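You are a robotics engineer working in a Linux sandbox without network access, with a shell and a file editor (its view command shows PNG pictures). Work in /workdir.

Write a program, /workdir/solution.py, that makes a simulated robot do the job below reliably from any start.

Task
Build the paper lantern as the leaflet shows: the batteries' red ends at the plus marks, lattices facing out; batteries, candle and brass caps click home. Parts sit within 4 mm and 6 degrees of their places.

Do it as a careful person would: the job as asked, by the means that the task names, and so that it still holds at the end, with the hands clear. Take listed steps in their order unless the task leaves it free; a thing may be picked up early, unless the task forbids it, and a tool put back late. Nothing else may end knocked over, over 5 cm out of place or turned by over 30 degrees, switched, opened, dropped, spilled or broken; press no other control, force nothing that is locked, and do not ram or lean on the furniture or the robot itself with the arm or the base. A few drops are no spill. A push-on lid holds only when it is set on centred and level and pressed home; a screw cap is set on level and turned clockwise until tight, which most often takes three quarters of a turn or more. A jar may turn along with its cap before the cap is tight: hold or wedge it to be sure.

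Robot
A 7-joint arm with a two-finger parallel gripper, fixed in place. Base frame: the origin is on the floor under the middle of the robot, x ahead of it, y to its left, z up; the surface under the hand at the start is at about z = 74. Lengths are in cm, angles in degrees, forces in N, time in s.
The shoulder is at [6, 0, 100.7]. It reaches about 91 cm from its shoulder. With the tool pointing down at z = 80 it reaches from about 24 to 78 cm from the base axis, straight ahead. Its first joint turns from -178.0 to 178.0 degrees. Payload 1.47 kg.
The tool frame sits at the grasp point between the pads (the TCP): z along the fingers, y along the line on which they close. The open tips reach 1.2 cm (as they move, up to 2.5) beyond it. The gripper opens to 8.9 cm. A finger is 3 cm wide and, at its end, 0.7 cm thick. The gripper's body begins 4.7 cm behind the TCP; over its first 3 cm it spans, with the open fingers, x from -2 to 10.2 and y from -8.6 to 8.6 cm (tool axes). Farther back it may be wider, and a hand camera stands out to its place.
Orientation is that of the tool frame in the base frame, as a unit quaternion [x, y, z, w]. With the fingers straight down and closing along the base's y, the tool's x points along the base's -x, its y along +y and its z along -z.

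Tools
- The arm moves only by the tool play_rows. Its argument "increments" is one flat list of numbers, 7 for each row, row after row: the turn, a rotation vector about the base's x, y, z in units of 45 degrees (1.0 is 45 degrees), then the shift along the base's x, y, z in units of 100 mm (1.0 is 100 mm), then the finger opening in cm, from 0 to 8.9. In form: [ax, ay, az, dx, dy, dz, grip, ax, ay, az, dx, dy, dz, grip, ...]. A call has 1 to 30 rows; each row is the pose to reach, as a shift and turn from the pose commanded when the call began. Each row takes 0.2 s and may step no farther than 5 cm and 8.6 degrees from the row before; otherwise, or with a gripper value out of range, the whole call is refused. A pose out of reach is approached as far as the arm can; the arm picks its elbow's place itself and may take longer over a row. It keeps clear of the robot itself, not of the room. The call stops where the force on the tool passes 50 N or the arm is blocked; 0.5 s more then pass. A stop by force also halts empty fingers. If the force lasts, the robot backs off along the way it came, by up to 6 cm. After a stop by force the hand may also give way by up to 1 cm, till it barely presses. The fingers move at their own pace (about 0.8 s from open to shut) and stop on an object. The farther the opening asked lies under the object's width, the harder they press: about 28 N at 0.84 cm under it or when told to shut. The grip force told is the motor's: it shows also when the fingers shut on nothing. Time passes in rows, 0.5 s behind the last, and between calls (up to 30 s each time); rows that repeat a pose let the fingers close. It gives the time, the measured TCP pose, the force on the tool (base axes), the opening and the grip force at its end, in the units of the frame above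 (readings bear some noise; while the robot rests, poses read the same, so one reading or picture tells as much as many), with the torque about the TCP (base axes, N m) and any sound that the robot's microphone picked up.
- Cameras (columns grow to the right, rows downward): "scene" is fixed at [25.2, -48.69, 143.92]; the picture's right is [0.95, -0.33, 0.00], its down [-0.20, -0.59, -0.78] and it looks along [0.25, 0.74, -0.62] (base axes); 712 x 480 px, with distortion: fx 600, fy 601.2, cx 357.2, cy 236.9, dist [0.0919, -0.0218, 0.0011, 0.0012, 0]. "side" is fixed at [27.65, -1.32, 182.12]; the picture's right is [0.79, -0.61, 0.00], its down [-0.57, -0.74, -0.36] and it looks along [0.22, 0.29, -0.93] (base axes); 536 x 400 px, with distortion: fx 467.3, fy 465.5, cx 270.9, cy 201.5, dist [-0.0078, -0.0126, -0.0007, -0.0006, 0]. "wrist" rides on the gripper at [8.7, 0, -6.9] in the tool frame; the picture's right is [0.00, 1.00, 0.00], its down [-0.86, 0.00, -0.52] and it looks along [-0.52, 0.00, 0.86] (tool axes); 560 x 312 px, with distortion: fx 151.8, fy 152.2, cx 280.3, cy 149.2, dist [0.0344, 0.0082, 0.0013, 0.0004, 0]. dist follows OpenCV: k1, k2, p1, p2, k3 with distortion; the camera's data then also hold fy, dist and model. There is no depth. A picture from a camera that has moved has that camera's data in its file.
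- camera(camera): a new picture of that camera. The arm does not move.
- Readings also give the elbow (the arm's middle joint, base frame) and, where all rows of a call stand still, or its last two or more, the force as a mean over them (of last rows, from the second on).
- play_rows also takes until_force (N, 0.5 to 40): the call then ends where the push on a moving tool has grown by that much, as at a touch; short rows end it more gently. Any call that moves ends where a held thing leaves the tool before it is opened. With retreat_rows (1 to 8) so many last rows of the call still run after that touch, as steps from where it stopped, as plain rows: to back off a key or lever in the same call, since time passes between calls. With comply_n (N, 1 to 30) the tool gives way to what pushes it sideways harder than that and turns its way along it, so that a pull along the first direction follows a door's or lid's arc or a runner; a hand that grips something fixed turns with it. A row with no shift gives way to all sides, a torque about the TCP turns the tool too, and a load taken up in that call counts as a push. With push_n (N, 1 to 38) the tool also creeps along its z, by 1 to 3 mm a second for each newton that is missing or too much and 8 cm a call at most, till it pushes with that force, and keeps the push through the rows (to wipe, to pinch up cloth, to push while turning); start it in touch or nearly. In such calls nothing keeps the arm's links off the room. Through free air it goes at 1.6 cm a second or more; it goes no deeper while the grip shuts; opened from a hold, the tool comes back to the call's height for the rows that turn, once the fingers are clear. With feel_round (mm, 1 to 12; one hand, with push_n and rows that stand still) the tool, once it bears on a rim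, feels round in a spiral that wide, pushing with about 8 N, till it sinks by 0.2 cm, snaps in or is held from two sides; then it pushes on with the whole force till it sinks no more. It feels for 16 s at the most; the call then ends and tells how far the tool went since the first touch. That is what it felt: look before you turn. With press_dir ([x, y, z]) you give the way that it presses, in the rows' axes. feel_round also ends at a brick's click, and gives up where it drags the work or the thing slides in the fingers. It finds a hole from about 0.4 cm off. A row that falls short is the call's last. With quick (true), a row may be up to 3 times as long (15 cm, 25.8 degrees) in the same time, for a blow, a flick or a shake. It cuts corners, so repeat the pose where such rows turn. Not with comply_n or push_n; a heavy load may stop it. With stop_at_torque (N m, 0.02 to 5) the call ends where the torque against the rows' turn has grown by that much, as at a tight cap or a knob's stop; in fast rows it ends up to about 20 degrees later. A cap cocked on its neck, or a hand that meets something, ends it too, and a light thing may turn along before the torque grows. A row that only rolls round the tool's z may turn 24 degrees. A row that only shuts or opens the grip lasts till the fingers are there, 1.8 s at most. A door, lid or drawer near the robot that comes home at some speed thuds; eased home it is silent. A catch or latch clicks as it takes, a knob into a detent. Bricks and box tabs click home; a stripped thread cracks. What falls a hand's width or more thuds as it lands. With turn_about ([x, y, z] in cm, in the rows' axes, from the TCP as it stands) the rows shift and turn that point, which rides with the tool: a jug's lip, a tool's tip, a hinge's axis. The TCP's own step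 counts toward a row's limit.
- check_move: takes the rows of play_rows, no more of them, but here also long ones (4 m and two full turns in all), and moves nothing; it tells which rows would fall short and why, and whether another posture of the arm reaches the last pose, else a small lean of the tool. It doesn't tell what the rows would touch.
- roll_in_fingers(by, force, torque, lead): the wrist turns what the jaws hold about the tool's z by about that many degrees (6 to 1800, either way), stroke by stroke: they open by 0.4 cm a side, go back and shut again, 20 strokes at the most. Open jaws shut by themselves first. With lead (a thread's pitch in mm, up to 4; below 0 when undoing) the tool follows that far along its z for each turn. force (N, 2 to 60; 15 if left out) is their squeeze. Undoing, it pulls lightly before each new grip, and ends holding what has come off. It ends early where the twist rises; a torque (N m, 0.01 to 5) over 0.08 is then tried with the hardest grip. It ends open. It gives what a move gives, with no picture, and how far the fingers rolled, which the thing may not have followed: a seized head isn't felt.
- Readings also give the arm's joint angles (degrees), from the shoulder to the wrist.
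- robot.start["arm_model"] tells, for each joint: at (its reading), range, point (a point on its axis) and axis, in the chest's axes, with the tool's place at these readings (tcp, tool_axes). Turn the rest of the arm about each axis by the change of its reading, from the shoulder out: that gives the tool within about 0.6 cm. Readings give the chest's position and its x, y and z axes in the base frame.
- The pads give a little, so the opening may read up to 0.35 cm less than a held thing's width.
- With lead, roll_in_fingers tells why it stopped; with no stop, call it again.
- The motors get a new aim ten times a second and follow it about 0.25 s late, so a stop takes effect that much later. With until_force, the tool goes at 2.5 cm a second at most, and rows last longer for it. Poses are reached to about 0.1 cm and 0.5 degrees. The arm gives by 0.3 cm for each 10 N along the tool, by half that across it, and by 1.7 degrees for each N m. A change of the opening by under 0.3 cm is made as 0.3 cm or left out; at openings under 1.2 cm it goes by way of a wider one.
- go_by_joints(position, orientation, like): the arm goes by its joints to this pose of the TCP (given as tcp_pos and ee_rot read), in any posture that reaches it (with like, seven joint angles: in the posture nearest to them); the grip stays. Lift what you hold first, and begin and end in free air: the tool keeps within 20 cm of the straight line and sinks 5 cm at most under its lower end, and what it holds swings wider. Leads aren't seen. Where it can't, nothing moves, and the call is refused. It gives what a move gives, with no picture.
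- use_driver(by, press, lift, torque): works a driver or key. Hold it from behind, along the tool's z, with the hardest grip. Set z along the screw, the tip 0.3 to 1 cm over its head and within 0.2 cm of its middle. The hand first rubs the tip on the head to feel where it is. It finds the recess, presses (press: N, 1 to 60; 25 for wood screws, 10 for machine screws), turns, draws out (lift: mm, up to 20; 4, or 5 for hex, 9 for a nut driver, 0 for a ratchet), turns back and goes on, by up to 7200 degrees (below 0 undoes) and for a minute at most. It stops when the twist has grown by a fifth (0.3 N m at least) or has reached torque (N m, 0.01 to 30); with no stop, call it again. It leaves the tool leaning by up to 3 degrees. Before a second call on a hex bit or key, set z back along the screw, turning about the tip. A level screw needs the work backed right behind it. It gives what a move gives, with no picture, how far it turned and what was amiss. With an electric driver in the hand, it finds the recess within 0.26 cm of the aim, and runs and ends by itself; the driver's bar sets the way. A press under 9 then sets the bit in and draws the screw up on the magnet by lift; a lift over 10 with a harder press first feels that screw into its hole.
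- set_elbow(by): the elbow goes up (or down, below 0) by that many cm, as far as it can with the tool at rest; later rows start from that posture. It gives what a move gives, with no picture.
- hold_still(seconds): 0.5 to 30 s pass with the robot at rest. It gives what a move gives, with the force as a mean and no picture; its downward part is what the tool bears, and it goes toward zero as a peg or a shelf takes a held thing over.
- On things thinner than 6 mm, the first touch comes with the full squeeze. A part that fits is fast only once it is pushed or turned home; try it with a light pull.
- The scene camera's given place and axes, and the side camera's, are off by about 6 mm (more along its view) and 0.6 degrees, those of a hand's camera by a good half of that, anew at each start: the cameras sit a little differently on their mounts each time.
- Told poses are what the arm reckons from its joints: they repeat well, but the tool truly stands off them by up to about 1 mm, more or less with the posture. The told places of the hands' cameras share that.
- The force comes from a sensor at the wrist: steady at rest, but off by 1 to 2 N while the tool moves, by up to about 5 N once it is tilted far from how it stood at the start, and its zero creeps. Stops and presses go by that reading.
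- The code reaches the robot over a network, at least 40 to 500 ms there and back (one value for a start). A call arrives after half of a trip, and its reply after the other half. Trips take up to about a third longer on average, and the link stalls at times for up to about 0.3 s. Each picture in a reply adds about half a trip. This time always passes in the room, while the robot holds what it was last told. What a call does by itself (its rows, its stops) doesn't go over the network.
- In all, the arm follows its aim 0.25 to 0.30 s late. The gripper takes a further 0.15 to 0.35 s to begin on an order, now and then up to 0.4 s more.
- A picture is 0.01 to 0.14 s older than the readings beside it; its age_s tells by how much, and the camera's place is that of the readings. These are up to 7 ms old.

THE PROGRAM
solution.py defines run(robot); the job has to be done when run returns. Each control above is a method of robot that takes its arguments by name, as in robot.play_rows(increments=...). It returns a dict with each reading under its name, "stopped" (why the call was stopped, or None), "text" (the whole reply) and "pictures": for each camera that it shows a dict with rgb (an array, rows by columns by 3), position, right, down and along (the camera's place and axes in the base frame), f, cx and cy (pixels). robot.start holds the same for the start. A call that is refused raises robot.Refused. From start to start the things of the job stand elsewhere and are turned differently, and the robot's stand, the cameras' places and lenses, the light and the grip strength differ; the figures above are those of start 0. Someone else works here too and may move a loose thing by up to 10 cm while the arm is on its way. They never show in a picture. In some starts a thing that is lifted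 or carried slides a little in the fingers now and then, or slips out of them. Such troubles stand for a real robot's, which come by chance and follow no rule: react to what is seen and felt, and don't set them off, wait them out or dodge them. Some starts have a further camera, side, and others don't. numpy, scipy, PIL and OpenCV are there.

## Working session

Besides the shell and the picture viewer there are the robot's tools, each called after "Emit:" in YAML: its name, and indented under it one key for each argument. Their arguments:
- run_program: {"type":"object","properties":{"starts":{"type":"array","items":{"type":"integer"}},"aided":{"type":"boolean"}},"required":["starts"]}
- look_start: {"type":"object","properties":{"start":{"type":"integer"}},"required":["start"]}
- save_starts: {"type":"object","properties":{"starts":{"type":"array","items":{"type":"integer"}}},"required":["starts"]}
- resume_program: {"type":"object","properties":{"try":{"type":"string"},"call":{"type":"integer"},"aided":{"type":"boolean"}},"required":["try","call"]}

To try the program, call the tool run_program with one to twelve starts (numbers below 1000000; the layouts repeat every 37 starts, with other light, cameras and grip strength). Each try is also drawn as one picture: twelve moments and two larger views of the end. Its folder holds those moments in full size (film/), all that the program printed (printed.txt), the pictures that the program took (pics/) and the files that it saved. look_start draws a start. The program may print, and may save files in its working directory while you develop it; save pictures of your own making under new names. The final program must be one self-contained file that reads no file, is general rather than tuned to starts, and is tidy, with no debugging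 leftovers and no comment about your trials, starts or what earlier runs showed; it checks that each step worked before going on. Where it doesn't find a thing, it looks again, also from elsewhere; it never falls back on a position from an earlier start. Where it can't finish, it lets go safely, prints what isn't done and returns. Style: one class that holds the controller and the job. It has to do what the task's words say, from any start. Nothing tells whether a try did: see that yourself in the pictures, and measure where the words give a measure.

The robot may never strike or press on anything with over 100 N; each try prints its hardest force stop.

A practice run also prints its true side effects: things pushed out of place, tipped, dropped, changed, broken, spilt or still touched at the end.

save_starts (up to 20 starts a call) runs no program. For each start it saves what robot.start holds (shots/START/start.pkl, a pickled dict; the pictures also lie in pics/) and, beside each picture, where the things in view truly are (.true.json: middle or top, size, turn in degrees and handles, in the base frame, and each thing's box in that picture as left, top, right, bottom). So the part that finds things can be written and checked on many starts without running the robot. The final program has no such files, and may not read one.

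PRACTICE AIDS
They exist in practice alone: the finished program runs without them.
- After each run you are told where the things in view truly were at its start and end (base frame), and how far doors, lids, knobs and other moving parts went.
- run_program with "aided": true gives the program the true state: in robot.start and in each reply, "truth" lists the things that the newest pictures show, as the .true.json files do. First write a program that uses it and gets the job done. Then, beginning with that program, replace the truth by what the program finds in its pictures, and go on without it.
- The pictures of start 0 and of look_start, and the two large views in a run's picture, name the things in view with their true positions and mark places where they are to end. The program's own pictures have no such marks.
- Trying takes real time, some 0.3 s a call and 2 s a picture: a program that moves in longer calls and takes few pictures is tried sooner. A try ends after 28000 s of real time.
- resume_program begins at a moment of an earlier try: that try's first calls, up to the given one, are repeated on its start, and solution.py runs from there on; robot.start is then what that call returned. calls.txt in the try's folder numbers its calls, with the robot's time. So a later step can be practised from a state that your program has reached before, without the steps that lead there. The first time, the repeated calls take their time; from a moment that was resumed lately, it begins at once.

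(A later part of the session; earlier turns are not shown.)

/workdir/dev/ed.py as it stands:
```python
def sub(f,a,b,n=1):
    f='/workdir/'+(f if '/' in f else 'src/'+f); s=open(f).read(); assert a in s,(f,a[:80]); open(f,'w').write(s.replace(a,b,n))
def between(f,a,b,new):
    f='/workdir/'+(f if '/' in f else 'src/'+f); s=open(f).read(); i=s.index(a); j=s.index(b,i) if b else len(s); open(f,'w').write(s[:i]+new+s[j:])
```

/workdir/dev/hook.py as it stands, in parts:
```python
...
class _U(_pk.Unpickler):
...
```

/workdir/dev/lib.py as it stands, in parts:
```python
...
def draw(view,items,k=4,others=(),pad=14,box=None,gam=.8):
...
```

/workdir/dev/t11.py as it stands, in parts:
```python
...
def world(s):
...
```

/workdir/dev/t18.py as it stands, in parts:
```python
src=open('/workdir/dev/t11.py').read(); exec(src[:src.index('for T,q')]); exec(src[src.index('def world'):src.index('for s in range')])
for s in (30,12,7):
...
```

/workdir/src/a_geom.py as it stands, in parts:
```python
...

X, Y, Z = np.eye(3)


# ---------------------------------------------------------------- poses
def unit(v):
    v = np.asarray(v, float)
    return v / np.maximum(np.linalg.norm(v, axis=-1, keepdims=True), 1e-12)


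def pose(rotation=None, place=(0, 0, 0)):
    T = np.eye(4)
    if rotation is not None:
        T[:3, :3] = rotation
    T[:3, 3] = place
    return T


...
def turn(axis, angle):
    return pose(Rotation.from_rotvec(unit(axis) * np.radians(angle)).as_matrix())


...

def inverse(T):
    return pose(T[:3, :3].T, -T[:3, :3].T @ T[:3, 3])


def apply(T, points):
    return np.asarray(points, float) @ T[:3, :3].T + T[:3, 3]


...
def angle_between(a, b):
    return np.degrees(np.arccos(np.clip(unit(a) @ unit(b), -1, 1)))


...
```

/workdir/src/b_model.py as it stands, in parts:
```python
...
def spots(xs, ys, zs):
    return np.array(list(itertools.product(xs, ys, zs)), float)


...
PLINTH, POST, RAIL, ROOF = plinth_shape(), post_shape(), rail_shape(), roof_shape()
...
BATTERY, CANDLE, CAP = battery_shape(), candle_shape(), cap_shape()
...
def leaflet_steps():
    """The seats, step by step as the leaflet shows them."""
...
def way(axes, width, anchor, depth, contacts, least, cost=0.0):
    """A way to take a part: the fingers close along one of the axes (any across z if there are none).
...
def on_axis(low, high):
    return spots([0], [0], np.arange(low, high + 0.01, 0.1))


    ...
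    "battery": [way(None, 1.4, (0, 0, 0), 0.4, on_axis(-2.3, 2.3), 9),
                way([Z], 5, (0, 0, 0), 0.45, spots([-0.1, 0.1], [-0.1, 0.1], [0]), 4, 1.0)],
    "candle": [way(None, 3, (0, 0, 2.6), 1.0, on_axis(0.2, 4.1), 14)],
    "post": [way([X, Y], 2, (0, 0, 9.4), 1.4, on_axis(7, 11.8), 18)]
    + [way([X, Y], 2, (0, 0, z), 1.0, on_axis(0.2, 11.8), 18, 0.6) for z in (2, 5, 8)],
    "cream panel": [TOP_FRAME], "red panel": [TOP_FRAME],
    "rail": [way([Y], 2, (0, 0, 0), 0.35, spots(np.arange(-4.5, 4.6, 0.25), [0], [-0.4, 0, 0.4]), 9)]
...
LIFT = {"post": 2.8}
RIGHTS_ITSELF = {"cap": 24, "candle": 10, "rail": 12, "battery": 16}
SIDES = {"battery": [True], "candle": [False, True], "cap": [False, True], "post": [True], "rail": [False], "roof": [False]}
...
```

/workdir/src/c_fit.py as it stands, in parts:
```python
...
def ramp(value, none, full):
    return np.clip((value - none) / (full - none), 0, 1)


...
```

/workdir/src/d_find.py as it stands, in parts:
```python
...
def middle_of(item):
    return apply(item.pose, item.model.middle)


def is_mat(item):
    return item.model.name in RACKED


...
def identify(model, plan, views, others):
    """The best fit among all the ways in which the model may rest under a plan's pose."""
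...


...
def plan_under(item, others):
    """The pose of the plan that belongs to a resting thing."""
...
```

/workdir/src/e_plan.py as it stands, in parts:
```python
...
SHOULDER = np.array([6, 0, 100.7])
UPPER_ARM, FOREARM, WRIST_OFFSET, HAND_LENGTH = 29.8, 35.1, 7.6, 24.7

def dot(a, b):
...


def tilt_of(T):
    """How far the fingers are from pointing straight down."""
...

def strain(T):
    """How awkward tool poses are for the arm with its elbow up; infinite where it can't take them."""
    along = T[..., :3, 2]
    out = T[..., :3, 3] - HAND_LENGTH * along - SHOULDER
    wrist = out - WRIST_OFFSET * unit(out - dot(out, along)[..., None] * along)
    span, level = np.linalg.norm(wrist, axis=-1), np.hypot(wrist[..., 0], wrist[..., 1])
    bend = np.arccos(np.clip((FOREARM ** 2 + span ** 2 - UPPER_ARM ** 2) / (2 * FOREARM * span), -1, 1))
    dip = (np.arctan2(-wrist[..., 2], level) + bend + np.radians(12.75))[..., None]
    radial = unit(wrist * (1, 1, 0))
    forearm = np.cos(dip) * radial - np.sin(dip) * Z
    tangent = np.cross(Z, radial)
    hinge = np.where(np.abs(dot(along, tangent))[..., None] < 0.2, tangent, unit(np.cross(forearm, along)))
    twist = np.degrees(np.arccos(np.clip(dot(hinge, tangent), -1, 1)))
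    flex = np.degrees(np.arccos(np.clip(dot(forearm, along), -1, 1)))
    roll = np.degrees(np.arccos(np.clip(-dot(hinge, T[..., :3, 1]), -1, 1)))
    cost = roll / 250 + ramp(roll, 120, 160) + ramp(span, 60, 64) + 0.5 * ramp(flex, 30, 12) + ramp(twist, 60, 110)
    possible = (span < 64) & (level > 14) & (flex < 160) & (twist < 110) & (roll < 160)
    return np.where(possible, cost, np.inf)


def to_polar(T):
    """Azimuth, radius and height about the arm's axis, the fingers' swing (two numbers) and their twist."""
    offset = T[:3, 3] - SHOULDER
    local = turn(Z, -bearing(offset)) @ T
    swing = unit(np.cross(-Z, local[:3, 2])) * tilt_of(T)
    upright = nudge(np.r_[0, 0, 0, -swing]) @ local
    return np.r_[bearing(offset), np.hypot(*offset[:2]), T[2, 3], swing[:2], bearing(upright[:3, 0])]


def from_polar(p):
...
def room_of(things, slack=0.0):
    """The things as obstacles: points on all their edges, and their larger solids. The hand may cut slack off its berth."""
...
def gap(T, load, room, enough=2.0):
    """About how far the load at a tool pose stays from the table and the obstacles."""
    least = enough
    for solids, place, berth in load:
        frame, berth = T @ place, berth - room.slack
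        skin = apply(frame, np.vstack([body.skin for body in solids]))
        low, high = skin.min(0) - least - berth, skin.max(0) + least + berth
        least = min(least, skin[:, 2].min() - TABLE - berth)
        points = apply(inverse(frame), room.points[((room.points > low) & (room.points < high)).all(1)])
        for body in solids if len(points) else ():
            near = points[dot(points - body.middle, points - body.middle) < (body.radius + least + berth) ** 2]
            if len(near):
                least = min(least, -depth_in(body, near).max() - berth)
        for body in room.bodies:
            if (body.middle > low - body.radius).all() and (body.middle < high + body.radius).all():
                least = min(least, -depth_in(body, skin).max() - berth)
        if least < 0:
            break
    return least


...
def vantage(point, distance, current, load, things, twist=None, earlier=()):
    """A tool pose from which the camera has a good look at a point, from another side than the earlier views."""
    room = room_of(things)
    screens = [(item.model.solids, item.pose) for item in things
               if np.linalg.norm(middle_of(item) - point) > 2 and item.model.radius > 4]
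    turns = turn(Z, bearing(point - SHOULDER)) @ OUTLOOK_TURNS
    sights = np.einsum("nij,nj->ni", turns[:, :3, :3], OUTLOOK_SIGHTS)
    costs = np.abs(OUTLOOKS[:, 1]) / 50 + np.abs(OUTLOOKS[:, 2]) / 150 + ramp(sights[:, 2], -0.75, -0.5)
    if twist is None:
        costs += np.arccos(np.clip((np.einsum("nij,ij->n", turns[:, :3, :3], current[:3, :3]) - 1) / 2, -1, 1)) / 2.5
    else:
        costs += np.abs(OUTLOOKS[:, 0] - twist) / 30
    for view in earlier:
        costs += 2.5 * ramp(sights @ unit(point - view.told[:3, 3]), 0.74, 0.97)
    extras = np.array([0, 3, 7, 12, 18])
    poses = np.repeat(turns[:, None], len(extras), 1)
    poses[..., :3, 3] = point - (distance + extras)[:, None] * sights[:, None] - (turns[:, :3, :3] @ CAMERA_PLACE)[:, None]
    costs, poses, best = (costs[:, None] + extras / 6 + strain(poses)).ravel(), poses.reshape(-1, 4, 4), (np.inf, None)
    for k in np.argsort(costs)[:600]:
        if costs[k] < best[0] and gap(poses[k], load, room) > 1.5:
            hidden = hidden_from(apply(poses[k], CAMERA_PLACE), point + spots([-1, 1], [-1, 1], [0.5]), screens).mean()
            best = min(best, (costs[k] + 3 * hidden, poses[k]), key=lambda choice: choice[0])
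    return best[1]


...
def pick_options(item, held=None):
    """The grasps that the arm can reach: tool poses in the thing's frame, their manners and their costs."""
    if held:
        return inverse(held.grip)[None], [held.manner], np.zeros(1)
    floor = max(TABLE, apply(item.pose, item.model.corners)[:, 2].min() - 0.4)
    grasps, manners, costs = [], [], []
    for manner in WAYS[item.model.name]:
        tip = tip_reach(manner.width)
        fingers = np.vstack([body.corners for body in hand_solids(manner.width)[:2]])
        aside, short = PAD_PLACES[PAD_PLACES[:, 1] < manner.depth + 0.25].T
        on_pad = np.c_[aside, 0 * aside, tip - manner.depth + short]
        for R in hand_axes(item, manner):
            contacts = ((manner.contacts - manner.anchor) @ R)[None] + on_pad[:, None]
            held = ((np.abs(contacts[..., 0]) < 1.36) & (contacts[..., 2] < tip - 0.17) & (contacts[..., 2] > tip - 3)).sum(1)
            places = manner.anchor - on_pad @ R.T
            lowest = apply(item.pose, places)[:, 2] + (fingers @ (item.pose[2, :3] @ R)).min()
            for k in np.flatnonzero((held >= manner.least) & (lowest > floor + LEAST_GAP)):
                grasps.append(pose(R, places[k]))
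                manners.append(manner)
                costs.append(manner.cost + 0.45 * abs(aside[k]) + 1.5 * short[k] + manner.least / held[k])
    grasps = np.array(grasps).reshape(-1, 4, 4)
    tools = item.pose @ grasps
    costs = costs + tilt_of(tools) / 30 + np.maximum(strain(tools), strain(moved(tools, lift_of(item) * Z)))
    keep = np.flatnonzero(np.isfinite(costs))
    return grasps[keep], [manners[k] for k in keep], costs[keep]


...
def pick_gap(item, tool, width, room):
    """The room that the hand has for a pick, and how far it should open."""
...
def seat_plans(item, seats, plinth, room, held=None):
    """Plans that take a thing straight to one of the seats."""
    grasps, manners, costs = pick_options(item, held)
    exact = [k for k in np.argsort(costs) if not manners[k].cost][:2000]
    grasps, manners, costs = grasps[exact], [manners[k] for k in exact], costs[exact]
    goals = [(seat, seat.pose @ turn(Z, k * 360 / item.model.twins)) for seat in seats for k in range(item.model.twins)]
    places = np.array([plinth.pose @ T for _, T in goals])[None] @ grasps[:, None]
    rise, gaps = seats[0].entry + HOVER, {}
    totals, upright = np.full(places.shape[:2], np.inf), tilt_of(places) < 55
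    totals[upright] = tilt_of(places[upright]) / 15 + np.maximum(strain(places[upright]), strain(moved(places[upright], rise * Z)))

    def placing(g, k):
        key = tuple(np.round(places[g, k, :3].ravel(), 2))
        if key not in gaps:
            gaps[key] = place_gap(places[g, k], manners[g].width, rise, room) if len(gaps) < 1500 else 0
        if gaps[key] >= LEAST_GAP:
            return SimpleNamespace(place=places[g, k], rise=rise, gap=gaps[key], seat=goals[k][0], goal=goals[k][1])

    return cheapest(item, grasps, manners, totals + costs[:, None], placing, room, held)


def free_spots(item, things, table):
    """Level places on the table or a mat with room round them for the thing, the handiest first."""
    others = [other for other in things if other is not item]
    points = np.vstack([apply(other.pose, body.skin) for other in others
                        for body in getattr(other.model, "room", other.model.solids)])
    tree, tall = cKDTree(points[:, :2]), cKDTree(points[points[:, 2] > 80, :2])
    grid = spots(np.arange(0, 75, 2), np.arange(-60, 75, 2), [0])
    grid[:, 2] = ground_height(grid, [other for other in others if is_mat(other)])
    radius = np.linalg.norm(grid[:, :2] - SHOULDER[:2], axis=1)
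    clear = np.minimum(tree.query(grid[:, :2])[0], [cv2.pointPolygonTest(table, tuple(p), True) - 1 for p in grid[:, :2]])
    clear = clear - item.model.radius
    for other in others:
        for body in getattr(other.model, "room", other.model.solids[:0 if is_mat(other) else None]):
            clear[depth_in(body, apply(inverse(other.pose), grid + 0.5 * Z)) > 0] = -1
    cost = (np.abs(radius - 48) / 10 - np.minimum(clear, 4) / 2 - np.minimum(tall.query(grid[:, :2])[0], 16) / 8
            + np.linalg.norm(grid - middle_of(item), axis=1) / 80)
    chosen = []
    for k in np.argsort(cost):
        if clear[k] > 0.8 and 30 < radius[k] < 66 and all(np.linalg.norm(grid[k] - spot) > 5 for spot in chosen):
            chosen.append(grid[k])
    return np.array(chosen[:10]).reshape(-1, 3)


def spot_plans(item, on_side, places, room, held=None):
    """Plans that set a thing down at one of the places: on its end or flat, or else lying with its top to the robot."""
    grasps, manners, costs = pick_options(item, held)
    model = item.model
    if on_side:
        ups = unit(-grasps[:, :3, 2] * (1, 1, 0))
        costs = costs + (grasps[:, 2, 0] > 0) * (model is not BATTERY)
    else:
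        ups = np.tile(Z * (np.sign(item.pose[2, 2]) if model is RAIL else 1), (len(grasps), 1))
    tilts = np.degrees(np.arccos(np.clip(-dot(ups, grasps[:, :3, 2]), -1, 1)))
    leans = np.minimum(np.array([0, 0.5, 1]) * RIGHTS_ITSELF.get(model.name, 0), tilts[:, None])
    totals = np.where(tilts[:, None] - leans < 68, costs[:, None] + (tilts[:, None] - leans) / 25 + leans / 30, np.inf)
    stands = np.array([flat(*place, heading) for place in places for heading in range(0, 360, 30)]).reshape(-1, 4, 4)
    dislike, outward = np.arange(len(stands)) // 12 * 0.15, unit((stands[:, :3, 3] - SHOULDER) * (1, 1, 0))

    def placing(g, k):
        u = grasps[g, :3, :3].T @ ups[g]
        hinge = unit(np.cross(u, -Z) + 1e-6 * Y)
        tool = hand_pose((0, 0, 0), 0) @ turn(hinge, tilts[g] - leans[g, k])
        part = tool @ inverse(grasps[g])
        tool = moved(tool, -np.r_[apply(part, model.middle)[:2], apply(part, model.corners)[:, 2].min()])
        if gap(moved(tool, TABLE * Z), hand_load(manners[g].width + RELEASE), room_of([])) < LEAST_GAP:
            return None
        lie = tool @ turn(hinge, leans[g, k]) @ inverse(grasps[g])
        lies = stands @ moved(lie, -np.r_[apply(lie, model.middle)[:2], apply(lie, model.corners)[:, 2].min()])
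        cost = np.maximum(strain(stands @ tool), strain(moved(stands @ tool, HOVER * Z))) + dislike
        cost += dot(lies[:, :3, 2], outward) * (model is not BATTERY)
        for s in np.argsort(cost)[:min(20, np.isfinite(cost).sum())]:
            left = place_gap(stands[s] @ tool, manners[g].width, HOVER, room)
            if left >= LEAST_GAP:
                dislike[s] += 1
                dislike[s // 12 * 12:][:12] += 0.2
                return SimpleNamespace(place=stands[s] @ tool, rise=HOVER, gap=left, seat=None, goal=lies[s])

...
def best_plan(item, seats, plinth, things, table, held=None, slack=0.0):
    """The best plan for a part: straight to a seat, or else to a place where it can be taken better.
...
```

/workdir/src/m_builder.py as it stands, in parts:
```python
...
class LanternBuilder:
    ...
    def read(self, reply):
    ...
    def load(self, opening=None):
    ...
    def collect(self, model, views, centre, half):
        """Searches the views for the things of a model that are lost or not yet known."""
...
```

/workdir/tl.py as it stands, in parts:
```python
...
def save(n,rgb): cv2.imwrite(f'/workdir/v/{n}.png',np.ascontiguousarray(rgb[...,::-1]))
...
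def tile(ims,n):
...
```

```bash
cd /workdir && cat dev/ed.py dev/t11.py dev/t16.py; cat > /tmp/e1.py <<'E'
exec(open('/workdir/dev/ed.py').read())
sub('a_geom','''def inverse(T):
    return pose(T[:3, :3].T, -T[:3, :3].T @ T[:3, 3])


''','')
sub('a_geom','''X, Y, Z = np.eye(3)
''','''X, Y, Z = np.eye(3)
inverse = np.linalg.inv
''')
E
python /tmp/e1.py; grep -n "inverse = " src/a_geom.py
```

```text
def sub(f,a,b,n=1):
    f='/workdir/'+(f if '/' in f else 'src/'+f); s=open(f).read(); assert a in s,(f,a[:80]); open(f,'w').write(s.replace(a,b,n))
def between(f,a,b,new):
    f='/workdir/'+(f if '/' in f else 'src/'+f); s=open(f).read(); i=s.index(a); j=s.index(b,i) if b else len(s); open(f,'w').write(s[:i]+new+s[j:])
exec(open('/workdir/dev/lib.py').read())
import time
for T,q in ((hand_pose((15.51,45.12,107.28),180),'102'),(hand_pose((50,0,98),40),'40'),(hand_pose((50,0,80),0,20),'0')):
    print(strain(T),to_polar(T),np.abs(from_polar(to_polar(T))-T).max())
def world(s):
    tr=truth(s); tp=lambda k:[t for t in tr if k in t['name']]; things=[]
    t=tp('plinth')[0]; pl=thing(PLINTH,flat(*t['centre'][:2],76.8,t['yaw'])); things.append(pl)
    for k,m,off,n in (('post',POST_MAT,(-.25,-6.2),4),('panel',PANEL_MAT,(0,-4),4)):
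        if len(tp(k))<n: return None,None
        c=np.mean([t['centre'] for t in tp(k)],0); mat=thing(m,flat(c[0],c[1],74.8,tp(k)[0]['yaw'])@shift(*off)); things.append(mat)
        things+=[thing(a,mat.pose@b,mat) for a,b in RACKED[m.name]]
    for t in tp('rail'): things.append(thing(RAIL,flat(*t['centre'],t['yaw'])@turn(X,180 if t['tilt']>90 else 0)))
    for t in tp('batt'):
        tilt=np.degrees(np.arcsin(np.clip((t['foot_top_z'][1]-t['foot_top_z'][0]-1.4)/4.8,0,1))); F=flat(*t['centre'],t['yaw'])
        h=ground_height(apply(F,[[2.4,0,0],[-2.4,0,0]]),things); things.append(thing(BATTERY,F@turn(Y,90-tilt*np.sign(h[0]-h[1]))))
    for t in tp('roof'): things.append(thing(ROOF,flat(*t['centre'][:2],t['centre'][2]-2.3,t['yaw'])))
    return pl,things
for s in range(36):
    pl,things=world(s)
    if pl is None: continue
    out=[]; t0=time.time()
    for name,seats in leaflet_steps():
        for _ in seats:
            free=[x for x in seats if x.part is None]; m=seats[0].model
            c=[t for t in things if t.model is m and t.carrier is not pl and (m is not RAIL or t.pose[2,2]*free[0].pose[2,2]>0)]
            if not c: continue
            it=max(c,key=lambda t:np.linalg.norm(t.pose[:2,3]-SHOULDER[:2]))
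            p=next(seat_plans(it,free,pl,room_of([t for t in things if t is not it])),None)
            r=np.linalg.norm(it.pose[:2,3]-SHOULDER[:2])
            if p is None or p.cost>6:
                room=room_of([t for t in things if t is not it]); table=cv2.convexHull(np.vstack([apply(t.pose@np.diag([1.6,1.15,1,1]),t.model.corners) for t in things if is_mat(t)])[:,:2].astype(np.float32))
                q=next(spot_plans(it,m is BATTERY,free_spots(it,things,table),room),None)
                if q is None: out.append(f'NONE {name} r{r:.0f}')
                else:
                    out.append(f'stage {name[:4]} w{q.manner.width} o{q.opening:.1f} c{q.cost:.1f} t{tilt_of(it.pose@q.grasp):.0f}/{tilt_of(q.place):.0f}'); it.pose=q.goal
                    if next(seat_plans(it,free,pl,room),None) is None: out.append('THEN NONE')
                seat=free[0]
            else:
                seat=p.seat
                if p.cost>4.2: out.append(f'{name[:5]} c{p.cost:.1f} t{tilt_of(it.pose@p.grasp):.0f}/{tilt_of(p.place):.0f}')
            seat.part=it; it.pose=pl.pose@seat.pose; it.carrier=pl
    print(s,f'r{np.linalg.norm(pl.pose[:2,3]-SHOULDER[:2]):.0f} {time.time()-t0:.1f}s',*out,sep='; ')
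exec(open('/workdir/dev/lib.py').read())
import time
for s in map(int,sys.argv[1:]):
    things,table,out=_U(open(f'/workdir/runs/016_start{s}/collect.pkl','rb')).load()
    for t in things: t.moves=0
    pl=next(t for t in things if t.model is PLINTH); steps=dict(leaflet_steps()); res=[]
    for t,vs in out:
        if t.model in (BATTERY,CANDLE,CAP) and len(vs)>1:
            oth=[o for o in things if o is not t]; t.pose=identify(t.model,plan_under(t,oth),vs[:2],oth).pose
    for m,name in ((BATTERY,'batteries'),(CANDLE,'candle')):
        for t in [t for t in things if t.model is m]:
            r=np.linalg.norm(t.pose[:2,3]-SHOULDER[:2]); txt=f'{name[:4]} r{r:.0f}'
            for k in range(3):
                t0=time.time(); p=best_plan(t,steps[name],pl,things,table) or best_plan(t,steps[name],pl,things,table,None,.15)
                if p is None: txt+=f' NONE({time.time()-t0:.0f}s) at{t.pose[:3,3]} z{t.pose[:3,2]}'; break
                txt+=f' {"seat" if p.seat else "stage"}{p.cost:.1f}'
                if p.seat: t.pose=pl.pose@p.goal; t.carrier=pl; steps[name].remove(p.seat); break
                t.pose=p.goal; t.moves+=1
            res.append(txt)
    print(s,'; '.join(res))Traceback (most recent call last):
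  File "/tmp/e1.py", line 2, in <module>
    sub('a_geom','''def inverse(T):
    ~~~^^^^^^^^^^^^^^^^^^^^^^^^^^^^
        return pose(T[:3, :3].T, -T[:3, :3].T @ T[:3, 3])
        ^^^^^^^^^^^^^^^^^^^^^^^^^^^^^^^^^^^^^^^^^^^^^^^^^
    
    
    
    
    ''','')
    ^^^^^^^
  File "<string>", line 2, in sub
FileNotFoundError: [Errno 2] No such file or directory: '/workdir/src/a_geom'
```

```bash
cd /workdir && sed -i "s#'src/'+f)#'src/'+f+('' if f.endswith('.py') else '.py'))#" dev/ed.py && python /tmp/e1.py && cat > /tmp/e2.py <<'E'
exec(open('/workdir/dev/ed.py').read())
between('e_plan','def strain(T):','def to_polar','''def wrist_of(T):
    """Where the forearm ends, counted from the shoulder."""
    along = T[..., :3, 2]
    out = T[..., :3, 3] - HAND_LENGTH * along - SHOULDER
    return out - WRIST_OFFSET * unit(out - dot(out, along)[..., None] * along)


def strain(T):
    """How awkward tool poses are for the arm with its elbow up and its wrist bent down; infinite if it can't."""
    along, wrist = T[..., :3, 2], wrist_of(T)
    span, level = np.linalg.norm(wrist, axis=-1), np.hypot(wrist[..., 0], wrist[..., 1])
    bend = np.arccos(np.clip((FOREARM ** 2 + span ** 2 - UPPER_ARM ** 2) / (2 * FOREARM * span), -1, 1))
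    dip = (np.arctan2(-wrist[..., 2], level) + bend + np.radians(12.75))[..., None]
    radial = unit(wrist * (1, 1, 0))
    forearm = np.cos(dip) * radial - np.sin(dip) * Z
    hinge = unit(np.cross(forearm, along))
    twist, flex, roll = (np.degrees(np.arccos(np.clip(dot(a, b), -1, 1)))
                         for a, b in ((hinge, np.cross(Z, radial)), (forearm, along), (-hinge, T[..., :3, 1])))
    cost = roll / 250 + ramp(roll, 120, 160) + ramp(span, 60, 64) + ramp(flex, 30, 14) + 1.5 * ramp(twist, 45, 85)
    possible = (span < 64) & (level > 14) & (flex > 14) & (flex < 160) & (twist < 85) & (roll < 160)
    return np.where(possible, cost, np.inf)


def lean_cost(tilt):
    """The price of working with the fingers that far from upright."""
    return np.where(tilt < 62, tilt / 30 + 2 * ramp(tilt, 42, 62), np.inf)


''')
sub('e_plan','''    least = enough
    for solids, place, berth in load:''','''    least = enough
    if tilt_of(T) > 25:
        least = min(least, np.linalg.norm(room.points - SHOULDER - wrist_of(T), axis=1).min() - WRIST_RADIUS)
    for solids, place, berth in load:''')
sub('e_plan','HAND_LENGTH = 29.8, 35.1, 7.6, 24.7','WRIST_RADIUS, HAND_LENGTH = 29.8, 35.1, 7.6, 7.0, 24.7')
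sub('e_plan','costs = costs + tilt_of(tools) / 30 +','costs = costs + lean_cost(tilt_of(tools)) +')
sub('e_plan','''    totals = np.where(tilts[:, None] - leans < 68, costs[:, None] + (tilts[:, None] - leans) / 25 + leans / 30, np.inf)
''','''    totals = costs[:, None] + 1.2 * lean_cost(tilts[:, None] - leans) + leans / 30
''')
sub('e_plan','''    exact = [k for k in np.argsort(costs) if not manners[k].cost][:2000]
''','''    parks = item.model is POST and (held.origin if held else item.pose)[2, 2] < 0.9
    exact, twins = [k for k in np.argsort(costs) if manners[k].cost < (1 if parks else 0.1)][:2000], 4 if parks else item.model.twins
''')
sub('e_plan','turn(Z, k * 360 / item.model.twins)) for seat in seats for k in range(item.model.twins)]','turn(Z, k * 360 / twins)) for seat in seats for k in range(twins)]')
sub('e_plan','''    """Plans that take a thing straight to one of the seats."""''','''    """Plans that take a thing straight to one of the seats. A fallen post is parked there, turned any way."""''')
sub('e_plan','seat=goals[k][0], goal=goals[k][1])','seat=goals[k][0], goal=goals[k][1], parks=parks)')
sub('e_plan','totals[upright] = tilt_of(places[upright]) / 15 +','totals[upright] = (1 if parks else 2) * lean_cost(tilt_of(places[upright])) +')
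sub('b_model','''for z in (2, 5, 8)],''','''for z in (2, 5, 8)]
    + [way(turn(Z, roll)[:3, :2].T, 2.25, (0, 0, z), 0.9, on_axis(0.2, 11.8), 18, 1.5) for z in (2, 6, 10) for roll in (-20, 20)],''')
sub('b_model','"battery": 16}','"battery": 16, "post": 20}')
E
python /tmp/e2.py && cat > dev/t20.py <<'E'
exec(open('/workdir/dev/lib.py').read())
for z in (77,88):
  for r in range(30,85,6):
    t=np.arange(-70,71,2.); ok=[a for a in t if np.isfinite(strain(from_polar((0,r,z,0,-a,0))))]
    s=[a for a in t if np.isfinite(strain(from_polar((0,r,z,a,0,0))))]
    print(z,r,'outward',ok and (ok[0],ok[-1]),'side',s and s[-1])
E
python dev/t20.py | sed 's/np.float64//g'; sed -i "s/for m,name in ((BATTERY,'batteries'),(CANDLE,'candle')):/for m,name in ((BATTERY,'batteries'),(CANDLE,'candle'),(CAP,'brass caps')):/; s/for k in range(3):/for k in range(4):/; s/{p.cost:.1f}'/{p.cost:.1f}'+(f'({tilt_of(t.pose@p.grasp):.0f}\/{tilt_of(p.place):.0f})' if p.cost>3 else '')/" dev/t16.py; (time python dev/t16.py 2 3 4 6 7 8) > /tmp/a 2>&1 & python dev/t16.py 9 10 20 26 27 33; wait; cat /tmp/a
```

```text
77 30 outward ((-70.0), (4.0)) side 70.0
77 36 outward ((-70.0), (6.0)) side 70.0
77 42 outward ((-70.0), (8.0)) side 70.0
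77 48 outward ((-54.0), (10.0)) side 70.0
77 54 outward ((-38.0), (14.0)) side 70.0
77 60 outward ((-24.0), (18.0)) side 70.0
77 66 outward ((-12.0), (22.0)) side 68.0
77 72 outward ((2.0), (26.0)) side []
77 78 outward ((16.0), (32.0)) side []
77 84 outward ((36.0), (40.0)) side []
88 30 outward ((-70.0), (20.0)) side 70.0
88 36 outward ((-70.0), (24.0)) side 70.0
88 42 outward ((-70.0), (22.0)) side 70.0
88 48 outward ((-52.0), (22.0)) side 70.0
88 54 outward ((-36.0), (24.0)) side 70.0
88 60 outward ((-22.0), (26.0)) side 70.0
88 66 outward ((-8.0), (30.0)) side 70.0
88 72 outward ((4.0), (32.0)) side []
88 78 outward ((18.0), (38.0)) side []
88 84 outward ((34.0), (44.0)) side []
9 batt r60 stage2.4 seat1.7; batt r74 stage2.3 seat2.3; cand r57 stage7.9(23/58) seat0.6; bras r45 seat0.9; bras r50 seat1.1; bras r55 NONE(5s) at[14.46 54.81 74.84] z[-0.01  0.    1.  ]; bras r49 stage3.7(8/0) stage8.8(7/58) seat0.9
10 batt r55 seat1.7; batt r54 seat1.7; cand r60 stage5.5(37/43) seat0.6; bras r48 seat1.0; bras r45 seat1.0; bras r54 seat1.1; bras r52 seat3.1(8/8)
20 batt r55 seat2.5; batt r68 seat4.2(0/24); cand r61 stage4.5(30/0) stage9.4(27/58) seat0.7; bras r44 seat1.0; bras r42 seat1.0; bras r47 seat1.6; bras r51 seat1.0
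26 batt r66 stage0.9 seat1.3; batt r75 NONE(0s) at[ 58.6  -53.29  74.68] z[ 0.96 -0.3   0.  ]; cand r69 stage4.8(38/43) seat0.6; bras r59 stage2.5 seat1.1; bras r60 seat1.5; bras r52 seat1.0; bras r48 stage4.6(20/0) seat9.0(45/45)
27 batt r51 stage2.7 seat1.7; batt r43 seat2.7; cand r56 stage1.0 stage9.8(27/58) seat0.6; bras r43 seat1.0; bras r48 seat1.3; bras r52 seat1.4; bras r47 NONE(8s) at[43.44 28.57 74.87] z[-0.  0.  1.]
33 batt r57 stage1.2 seat1.6; batt r80 stage4.5(23/0) seat1.8; cand r65 stage1.6 stage6.4(22/58) seat0.6; bras r61 seat2.4; bras r69 NONE(0s) at[ 4.38 69.37 74.74] z[ 0.74 -0.67  0.06]; bras r75 NONE(1s) at[ 7.97 75.03 74.01] z[-0. -0.  1.]; bras r53 stage3.8(15/7) stage7.8(7/58) seat1.0
2 batt r63 seat1.5; batt r58 seat5.8(23/26); cand r61 stage7.1(22/58) seat0.6; bras r35 stage2.1 stage0.6 stage0.6 NONE(1s) at[32.45 40.78 74.82] z[-0.5  -0.87 -0.  ]
3 batt r50 seat2.2; batt r67 stage2.4 seat3.0(0/14); cand r72 seat2.1; bras r52 seat1.0; bras r54 seat1.0; bras r54 seat1.8; bras r50 seat1.4
4 batt r65 seat2.8; batt r57 seat2.1; cand r64 stage2.0 stage9.5(27/58) seat0.6; bras r38 seat1.2; bras r42 stage2.8 seat1.0; bras r39 seat1.2; bras r45 seat1.0
6 batt r54 stage2.3 seat1.2; batt r45 seat2.3; cand r52 stage4.7(37/43) seat0.7; bras r50 seat1.0; bras r40 seat1.6; bras r45 seat1.0; bras r36 seat2.6
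7 batt r51 stage2.2 seat1.4; batt r62 seat1.9; cand r58 stage3.0(15/0) stage5.5(30/50) seat0.6; bras r68 seat1.5; bras r59 seat1.0; bras r56 seat1.0; bras r64 NONE(5s) at[20.92 62.67 74.49] z[ 0.01 -0.03  1.  ]
8 batt r44 seat2.7; batt r64 seat2.4; cand r57 stage6.8(23/58) seat0.6; bras r31 seat1.4; bras r35 seat1.3; bras r41 stage3.2(7/0) seat1.0; bras r52 seat3.4(8/7)

real	0m51.511s
user	0m50.287s
sys	0m0.918s
```

```bash
cd /workdir && cat > /tmp/e3.py <<'E'
exec(open('/workdir/dev/ed.py').read())
sub('e_plan','''        cost += dot(lies[:, :3, 2], outward) * (model is not BATTERY)
''','''        cost -= dot(lies[:, :3, 2], outward) * (on_side and model is not BATTERY)
''')
sub('e_plan','or else lying with its top to the robot.','or else lying with its top away from the robot.')
sub('e_plan','''        costs = costs + (grasps[:, 2, 0] > 0) * (model is not BATTERY)
''','')
sub('e_plan','np.abs(radius - 48) / 10','np.abs(radius - 45) / 10')
E
python /tmp/e3.py; cat > dev/t16.py <<'E'
exec(open('/workdir/dev/lib.py').read())
import time
def chain(t,seats,pl,things,table,n=5):
    txt=f'{t.model.name[:4]} r{np.linalg.norm(middle_of(t)[:2]-SHOULDER[:2]):.0f}'
    for k in range(n):
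        t0=time.time(); p=best_plan(t,seats,pl,things,table) or best_plan(t,seats,pl,things,table,None,.15)
        if p is None: return txt+f' NONE({time.time()-t0:.0f}s) at{t.pose[:3,3]} z{t.pose[:3,2]}',None
        txt+=f' {"seat" if p.seat else "stage"}{p.cost:.1f}'+(f'({tilt_of(t.pose@p.grasp):.0f}/{tilt_of(p.place):.0f})' if p.cost>3 else '')+(f'[{time.time()-t0:.0f}s]' if time.time()-t0>6 else '')
        if p.seat: return txt,p
        t.pose=p.goal; t.moves+=1
    return txt+' LOOP',None
def scene(s):
    things,table,out=_U(open(f'/workdir/runs/016_start{s}/collect.pkl','rb')).load()
    for t in things: t.moves=0
    for t,vs in out:
        if t.model in (BATTERY,CANDLE,CAP) and len(vs)>1:
            oth=[o for o in things if o is not t]; t.pose=identify(t.model,plan_under(t,oth),vs[:2],oth).pose
    return things,table,next(t for t in things if t.model is PLINTH)
if sys.argv[0].endswith('t16.py'):
  for s in map(int,sys.argv[1:]):
    things,table,pl=scene(s); res=[]
    for name,seats in leaflet_steps():
        m=seats[0].model
        for t in [t for t in things if t.model is m and t.carrier is not pl and (m is not RAIL or t.pose[2,2]*seats[0].pose[2,2]>0)][:len(seats)]:
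            txt,p=chain(t,seats,pl,things,table)
            if p is None or p.cost>3.5 or 'stage' in txt: res.append(txt)
            seat=p.seat if p else seats[0]; t.pose=pl.pose@seat.pose; t.carrier=pl; seats.remove(seat)
    print(s,'; '.join(res))
E
python dev/t16.py 2 3 4 6 7 8 > /tmp/a 2>&1 & python dev/t16.py 9 10 20 26 27 33; wait; cat /tmp/a
```

```text
9 batt r60 stage2.4 seat1.7; batt r74 stage2.3 seat2.3; cand r59 stage7.9(23/58) seat0.6; rail r57 seat3.6(18/0); cap r49 stage3.7(8/0) stage7.3(7/58) seat1.1
10 cand r59 stage5.5(37/43) seat0.6; rail r44 seat4.1(9/0); rail r48 seat3.9(9/0)
20 batt r68 seat4.2(0/24); cand r60 stage4.5(30/0)[8s] seat9.0(45/45); rail r51 seat4.2(10/0)
26 batt r66 stage0.9 seat1.3; batt r75 NONE(0s) at[ 58.6  -53.29  74.68] z[ 0.96 -0.3   0.  ]; cand r68 stage4.8(38/43) seat0.6; post r77 seat5.1(30/30); rail r60 seat4.0(11/0); cap r48 stage3.6(20/0) stage7.4(8/58) seat1.2
27 batt r51 stage2.7 seat1.7; cand r55 stage1.0 seat8.5(45/45); rail r44 stage3.6(5/0) seat0.7
33 batt r57 stage1.2 seat1.6; batt r80 stage4.5(23/0) seat1.7; cand r67 stage0.6 stage4.5(37/43) seat0.6; crea r73 seat4.2(15/15); cap r69 NONE(0s) at[ 4.38 69.37 74.74] z[ 0.74 -0.67  0.06]; cap r75 seat4.5(15/15); cap r54 stage2.7 stage7.4(8/58) seat1.1
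2 batt r58 seat5.8(23/26); cand r62 stage7.1(22/58) seat0.6; cap r34 stage2.1 stage7.5(8/58) seat1.1
3 batt r67 stage2.4 seat3.0(0/14); post r75 seat3.6(23/22); post r79 seat6.4(37/38); rail r54 seat3.9(26/0); rail r62 NONE(0s) at[67.39  7.01 74.73] z[ 0.14  0.1  -0.98]; rail r66 NONE(1s) at[71.18 10.4  75.2 ] z[ 0.23  0.18 -0.96]
4 cand r63 stage2.0 seat8.4(45/45)
6 batt r54 stage2.3 seat1.3; cand r54 stage4.7(37/43) seat0.7
7 batt r51 stage2.2 seat1.6; cand r60 stage2.0 stage6.1(30/50) seat0.7; crea r74 seat4.5(23/22)
8 cand r59 stage6.8(23/58) seat0.6
```

```bash
cd /workdir && cat > dev/t21.py <<'E'
exec(open('/workdir/dev/lib.py').read())
ims=[]
for s,m,at in ((26,BATTERY,(58.6,-53.3)),(33,CAP,(4.4,69.4)),(3,RAIL,(67.4,7)),(3,RAIL,(71.2,10.4))):
    things,table,out=_U(open(f'/workdir/runs/016_start{s}/collect.pkl','rb')).load()
    t,vs=min([o for o in out if o[0].model is m],key=lambda o:np.linalg.norm(o[0].pose[:2,3]-at)); oth=[o for o in things if o is not t]
    r=identify(m,plan_under(t,oth),vs[:2],oth); print(s,m.name,r.score,r.pose[:3,3],r.pose[:3,0],r.pose[:3,2],'table',cv2.pointPolygonTest(table,tuple(r.pose[:2,3]),True))
    for mat in things:
        if is_mat(mat): print('   in mat',apply(inverse(mat.pose),r.pose[:3,3]))
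    for v in vs[:2]: ims.append(draw(v,[(m,r.pose)],380,oth,pad=45))
save('t1',tile(ims,4))
E
python dev/t21.py
```

```text
26 battery 0.8295572961877398 [ 58.6  -53.29  74.68] [-0.01 -0.02 -1.  ] [ 0.96 -0.3   0.  ] table 11.71457290649414
   in mat [15.92 -1.37 -0.06]
   in mat [ 72.18 -15.51   0.17]
33 cap 0.3637879894667755 [ 4.38 69.37 74.74] [ 0.05 -0.03 -1.  ] [ 0.74 -0.67  0.06] table 15.30126953125
   in mat [-79.52   3.66   0.15]
   in mat [-13.86  -3.56  -0.18]
3 rail 0.7217719995115115 [67.13  7.23 75.35] [-0.63  0.77  0.  ] [-0.  0. -1.] table 22.203628782958532
   in mat [-5.04 -4.29  0.61]
   in mat [60.35  0.6   0.61]
3 rail 0.7647382903944373 [70.99 10.35 75.35] [-0.63  0.77  0.  ] [-0. -0. -1.] table 26.98505742509957
   in mat [-4.97  0.68  0.61]
   in mat [60.57  5.56  0.62]
```

View /workdir/v/t1.png

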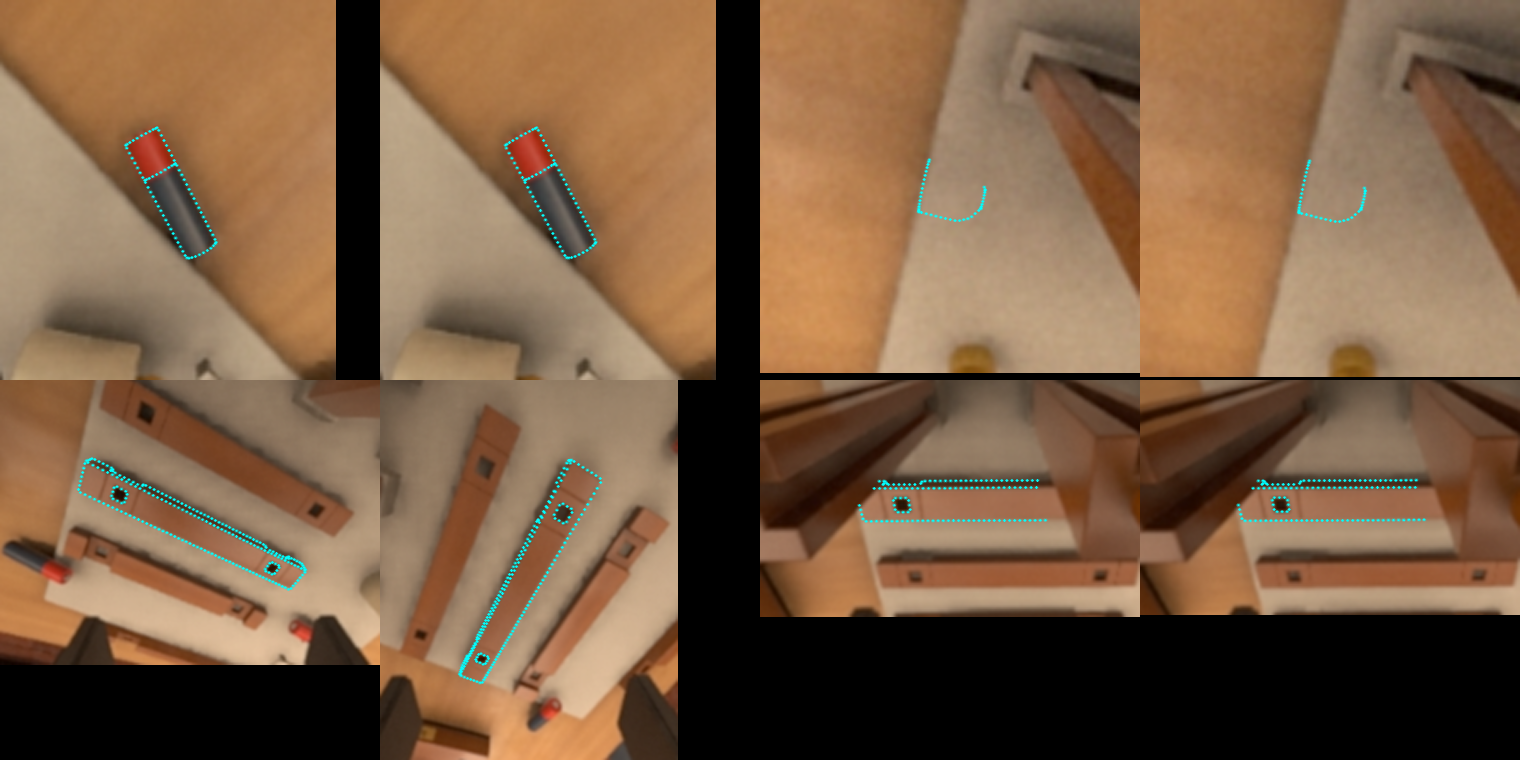

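```bash
cd /workdir && cat > dev/t22.py <<'E'
exec(open('/workdir/dev/t16.py').read())
things,table,pl=scene(26)
t=min([t for t in things if t.model is BATTERY],key=lambda t:abs(t.pose[1,3]+53.3))
g,m,c=pick_options(t); room=room_of([o for o in things if o is not t]); print(len(g))
res=sorted([(pick_gap(t,t.pose@a,b.width,room),cc,tilt_of(t.pose@a),apply(a,(0,0,2.5))) for a,b,cc in zip(g,m,c)],key=lambda r:-r[0][0])
for r in res[:8]: print(np.round(r[0],2),round(r[1],1),round(r[2]),r[3])
E
python dev/t22.py
```

```text
26
[0.09 1.4 ] 3.2 23 [-0.05 -0.    1.17]
[0.09 1.4 ] 2.4 23 [-0.05 -0.    1.17]
[0.08 1.4 ] 2.5 15 [0.11 0.   1.17]
[0.08 1.4 ] 3.6 15 [0.11 0.   1.17]
[-0.04  1.4 ] 3.0 23 [0.   0.   0.65]
[-0.04  1.4 ] 2.3 23 [0.   0.   0.65]
[-0.05  1.4 ] 3.5 15 [0.09 0.   0.65]
[-0.05  1.4 ] 2.4 15 [0.09 0.   0.65]
```

```bash
cd /workdir && cat > /tmp/e4.py <<'E'
exec(open('/workdir/dev/ed.py').read())
sub('b_model','''                way([Z], 5, (0, 0, 0), 0.45, spots([-0.1, 0.1], [-0.1, 0.1], [0]), 4, 1.0)],''',
'''                way([Z], 5, (0, 0, 0), 0.45, spots([-0.1, 0.1], [-0.1, 0.1], [0]), 4, 1.0)]
    + [way(None, 1.4, (0, 0, z), 0.4, on_axis(-2.3, 2.3), 7, 1.5) for z in (-1.5, 1.5)],''')
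sub('e_plan','''        costs += 2.5 * ramp(sights @ unit(point - view.told[:3, 3]), 0.74, 0.97)
''','''        alike = sights @ unit(point - view.told[:3, 3])
        costs += 2.5 * ramp(alike, 0.74, 0.97) + 3 * ramp(alike, 0.97, 0.995)
''')
E
python /tmp/e4.py; python dev/t22.py; python dev/t16.py 26; sed -i 's/THEN NONE/THEN NONE/' dev/t11.py; python dev/t11.py 2>&1 | tail -37 | cut -c1-200
```

```text
72
[0.13 2.1 ] 5.3 15 [0.11 0.   2.67]
[0.13 2.1 ] 4.2 15 [0.11 0.   2.67]
[0.11 2.1 ] 4.7 23 [-0.05 -0.    2.67]
[0.11 2.1 ] 4.0 23 [-0.05 -0.    2.67]
[0.1 1.4] 4.8 30 [-0.17 -0.    1.4 ]
[0.1 1.4] 5.0 30 [-0.17 -0.    1.4 ]
[0.09 1.4 ] 3.2 23 [-0.05 -0.    1.17]
[0.09 1.4 ] 2.4 23 [-0.05 -0.    1.17]
26 batt r66 stage0.9 seat1.3; batt r75 stage5.1(15/0) seat1.2; cand r68 stage4.8(38/43) seat0.6; post r77 seat5.1(30/30); rail r60 seat4.0(11/0); cap r48 stage3.6(20/0) stage7.4(8/58) seat1.2
inf [  0.  44.  80.  -0. -20.   0.] 2.220446049250313e-16
0; r44 1.3s
1; r44 2.2s; stage batt w1.4 o2.1 c1.6 t0/0
2; r35 1.3s
3; r55 2.0s; stage batt w1.4 o3.2 c2.8 t0/0; posts c4.9 t30/30
4; r43 3.3s; stage batt w1.4 o3.2 c1.4 t8/0
5; r40 2.5s; stage batt w1.4 o3.2 c1.2 t0/0
6; r32 2.4s; stage batt w1.4 o3.2 c2.4 t15/0
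7; r55 2.2s; stage batt w1.4 o2.1 c2.2 t17/0; cream c4.3 t23/23
8; r37 1.4s
9; r38 2.7s; stage batt w1.4 o3.2 c2.4 t8/0; stage batt w5 o6.8 c2.3 t0/0
10; r41 2.4s; stage batt w1.4 o3.2 c0.8 t0/0
11; r44 1.7s; stage batt w5 o5.7 c2.8 t0/0
12; r52 1.6s; stage crea w0.6 o2.4 c4.0 t30/30
13; r56 1.7s; stage batt w5 o6.8 c2.8 t0/0
14; r42 1.2s
15; r50 1.2s
16; r48 1.4s
17; r42 2.0s; stage batt w1.4 o3.2 c1.9 t0/0
18; r36 1.2s
19; r48 3.3s; stage batt w5 o6.8 c2.3 t0/0; stage batt w1.4 o3.2 c1.2 t0/0
20; r41 2.6s; stage batt w1.4 o3.2 c0.4 t0/0; THEN NONE
21; r52 2.8s; stage batt w1.4 o3.2 c2.3 t8/0; stage batt w1.4 o2.1 c2.1 t0/0
22; r50 3.6s; stage batt w1.4 o2.1 c1.6 t2/0
23; r49 3.3s; stage batt w5 o6.8 c2.3 t0/0; stage batt w5 o6.8 c2.4 t0/0
24; r50 1.3s
25; r50 2.4s; stage batt w5 o6.8 c2.4 t0/0
26; r55 2.8s; NONE batteries r75; stage batt w1.4 o2.1 c0.8 t0/0
27; r39 2.5s; stage batt w1.4 o3.2 c2.3 t8/0
28; r51 2.6s; stage batt w5 o5.7 c2.7 t0/0
29; r43 2.4s; stage batt w1.4 o2.1 c0.9 t0/0
30; r60 3.8s; stage batt w5 o6.8 c2.6 t0/0; NONE cream panels r77
31; r30 2.0s; stage batt w5 o6.8 c2.4 t0/0
32; r42 1.3s
33; r55 2.8s; NONE batteries r80; stage batt w1.4 o2.1 c1.7 t10/0
34; r47 1.4s
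35; r35 1.7s; stage batt w1.4 o2.1 c2.9 t0/0
```

```bash
cd /workdir && cat > dev/t23.py <<'E'
src=open('/workdir/dev/t11.py').read(); exec(src[:src.index('for s in range(36)')])
for s in range(37):
    pl,things=world(s)
    if pl is None: print(s,'?'); continue
    for t in things:
        r=np.linalg.norm(t.pose[:2,3]-SHOULDER[:2])
        if r>71 and t.carrier is not None:
            g,m,c=pick_options(t); ex=[k for k in range(len(g)) if not m[k].cost]; tl=sorted(set(np.round(tilt_of(t.pose@g[ex])).astype(int))) if ex else []
            print(s,t.model.name,f'r{r:.0f}','normal off radial',round(angle_between(t.pose[:3,1],(t.pose[:3,3]-SHOULDER)*(1,1,0))),'tilts',list(map(int,tl)),f'plinth r{np.linalg.norm(pl.pose[:2,3]-SHOULDER[:2]):.0f}')
E
python dev/t23.py | tail -n +4
```

```text
3 post r72 normal off radial 29 tilts [8, 15, 23, 30, 38, 45, 53, 60] plinth r55
3 post r75 normal off radial 34 tilts [15, 23, 30, 38, 45, 53, 60] plinth r55
3 post r79 normal off radial 38 tilts [23, 30, 38, 45, 53, 60] plinth r55
7 cream panel r74 normal off radial 32 tilts [15, 23, 30, 38, 45, 53, 60] plinth r55
12 cream panel r76 normal off radial 32 tilts [23, 30, 38, 45, 53, 60] plinth r52
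13 cream panel r74 normal off radial 37 tilts [8, 15, 23, 30, 38, 45, 53, 60] plinth r56
19 cream panel r73 normal off radial 36 tilts [8, 15, 23, 30, 38, 45, 53, 60] plinth r48
22 cream panel r72 normal off radial 37 tilts [0, 8, 15, 23, 30, 38, 45, 53, 60] plinth r50
24 cream panel r73 normal off radial 43 tilts [8, 15, 23, 30, 38, 45, 53] plinth r50
25 post r72 normal off radial 29 tilts [8, 15, 23, 30, 38, 45, 53, 60] plinth r50
25 post r75 normal off radial 33 tilts [15, 23, 30, 38, 45, 53, 60] plinth r50
26 post r73 normal off radial 31 tilts [8, 15, 23, 30, 38, 45, 53, 60] plinth r55
26 post r77 normal off radial 35 tilts [23, 30, 38, 45, 53, 60] plinth r55
28 post r72 normal off radial 34 tilts [8, 15, 23, 30, 38, 45, 53, 60] plinth r51
30 post r72 normal off radial 29 tilts [8, 15, 23, 30, 38, 45, 53, 60] plinth r60
30 cream panel r71 normal off radial 35 tilts [0, 8, 15, 23, 30, 38, 45, 53, 60] plinth r60
30 cream panel r77 normal off radial 32 tilts [30, 38, 45, 53, 60] plinth r60
33 post r72 normal off radial 39 tilts [8, 15, 23, 30, 38, 45, 53, 60] plinth r55
33 cream panel r73 normal off radial 36 tilts [8, 15, 23, 30, 38, 45, 53, 60] plinth r55
34 post r72 normal off radial 38 tilts [8, 15, 23, 30, 38, 45, 53, 60] plinth r47
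34 cream panel r71 normal off radial 32 tilts [0, 8, 15, 23, 30, 38, 45, 53, 60] plinth r47Traceback (most recent call last):
  File "/workdir/dev/t23.py", line 3, in <module>
    pl,things=world(s)
              ~~~~~^^^
  File "<string>", line 7, in world
IndexError: list index out of range
```

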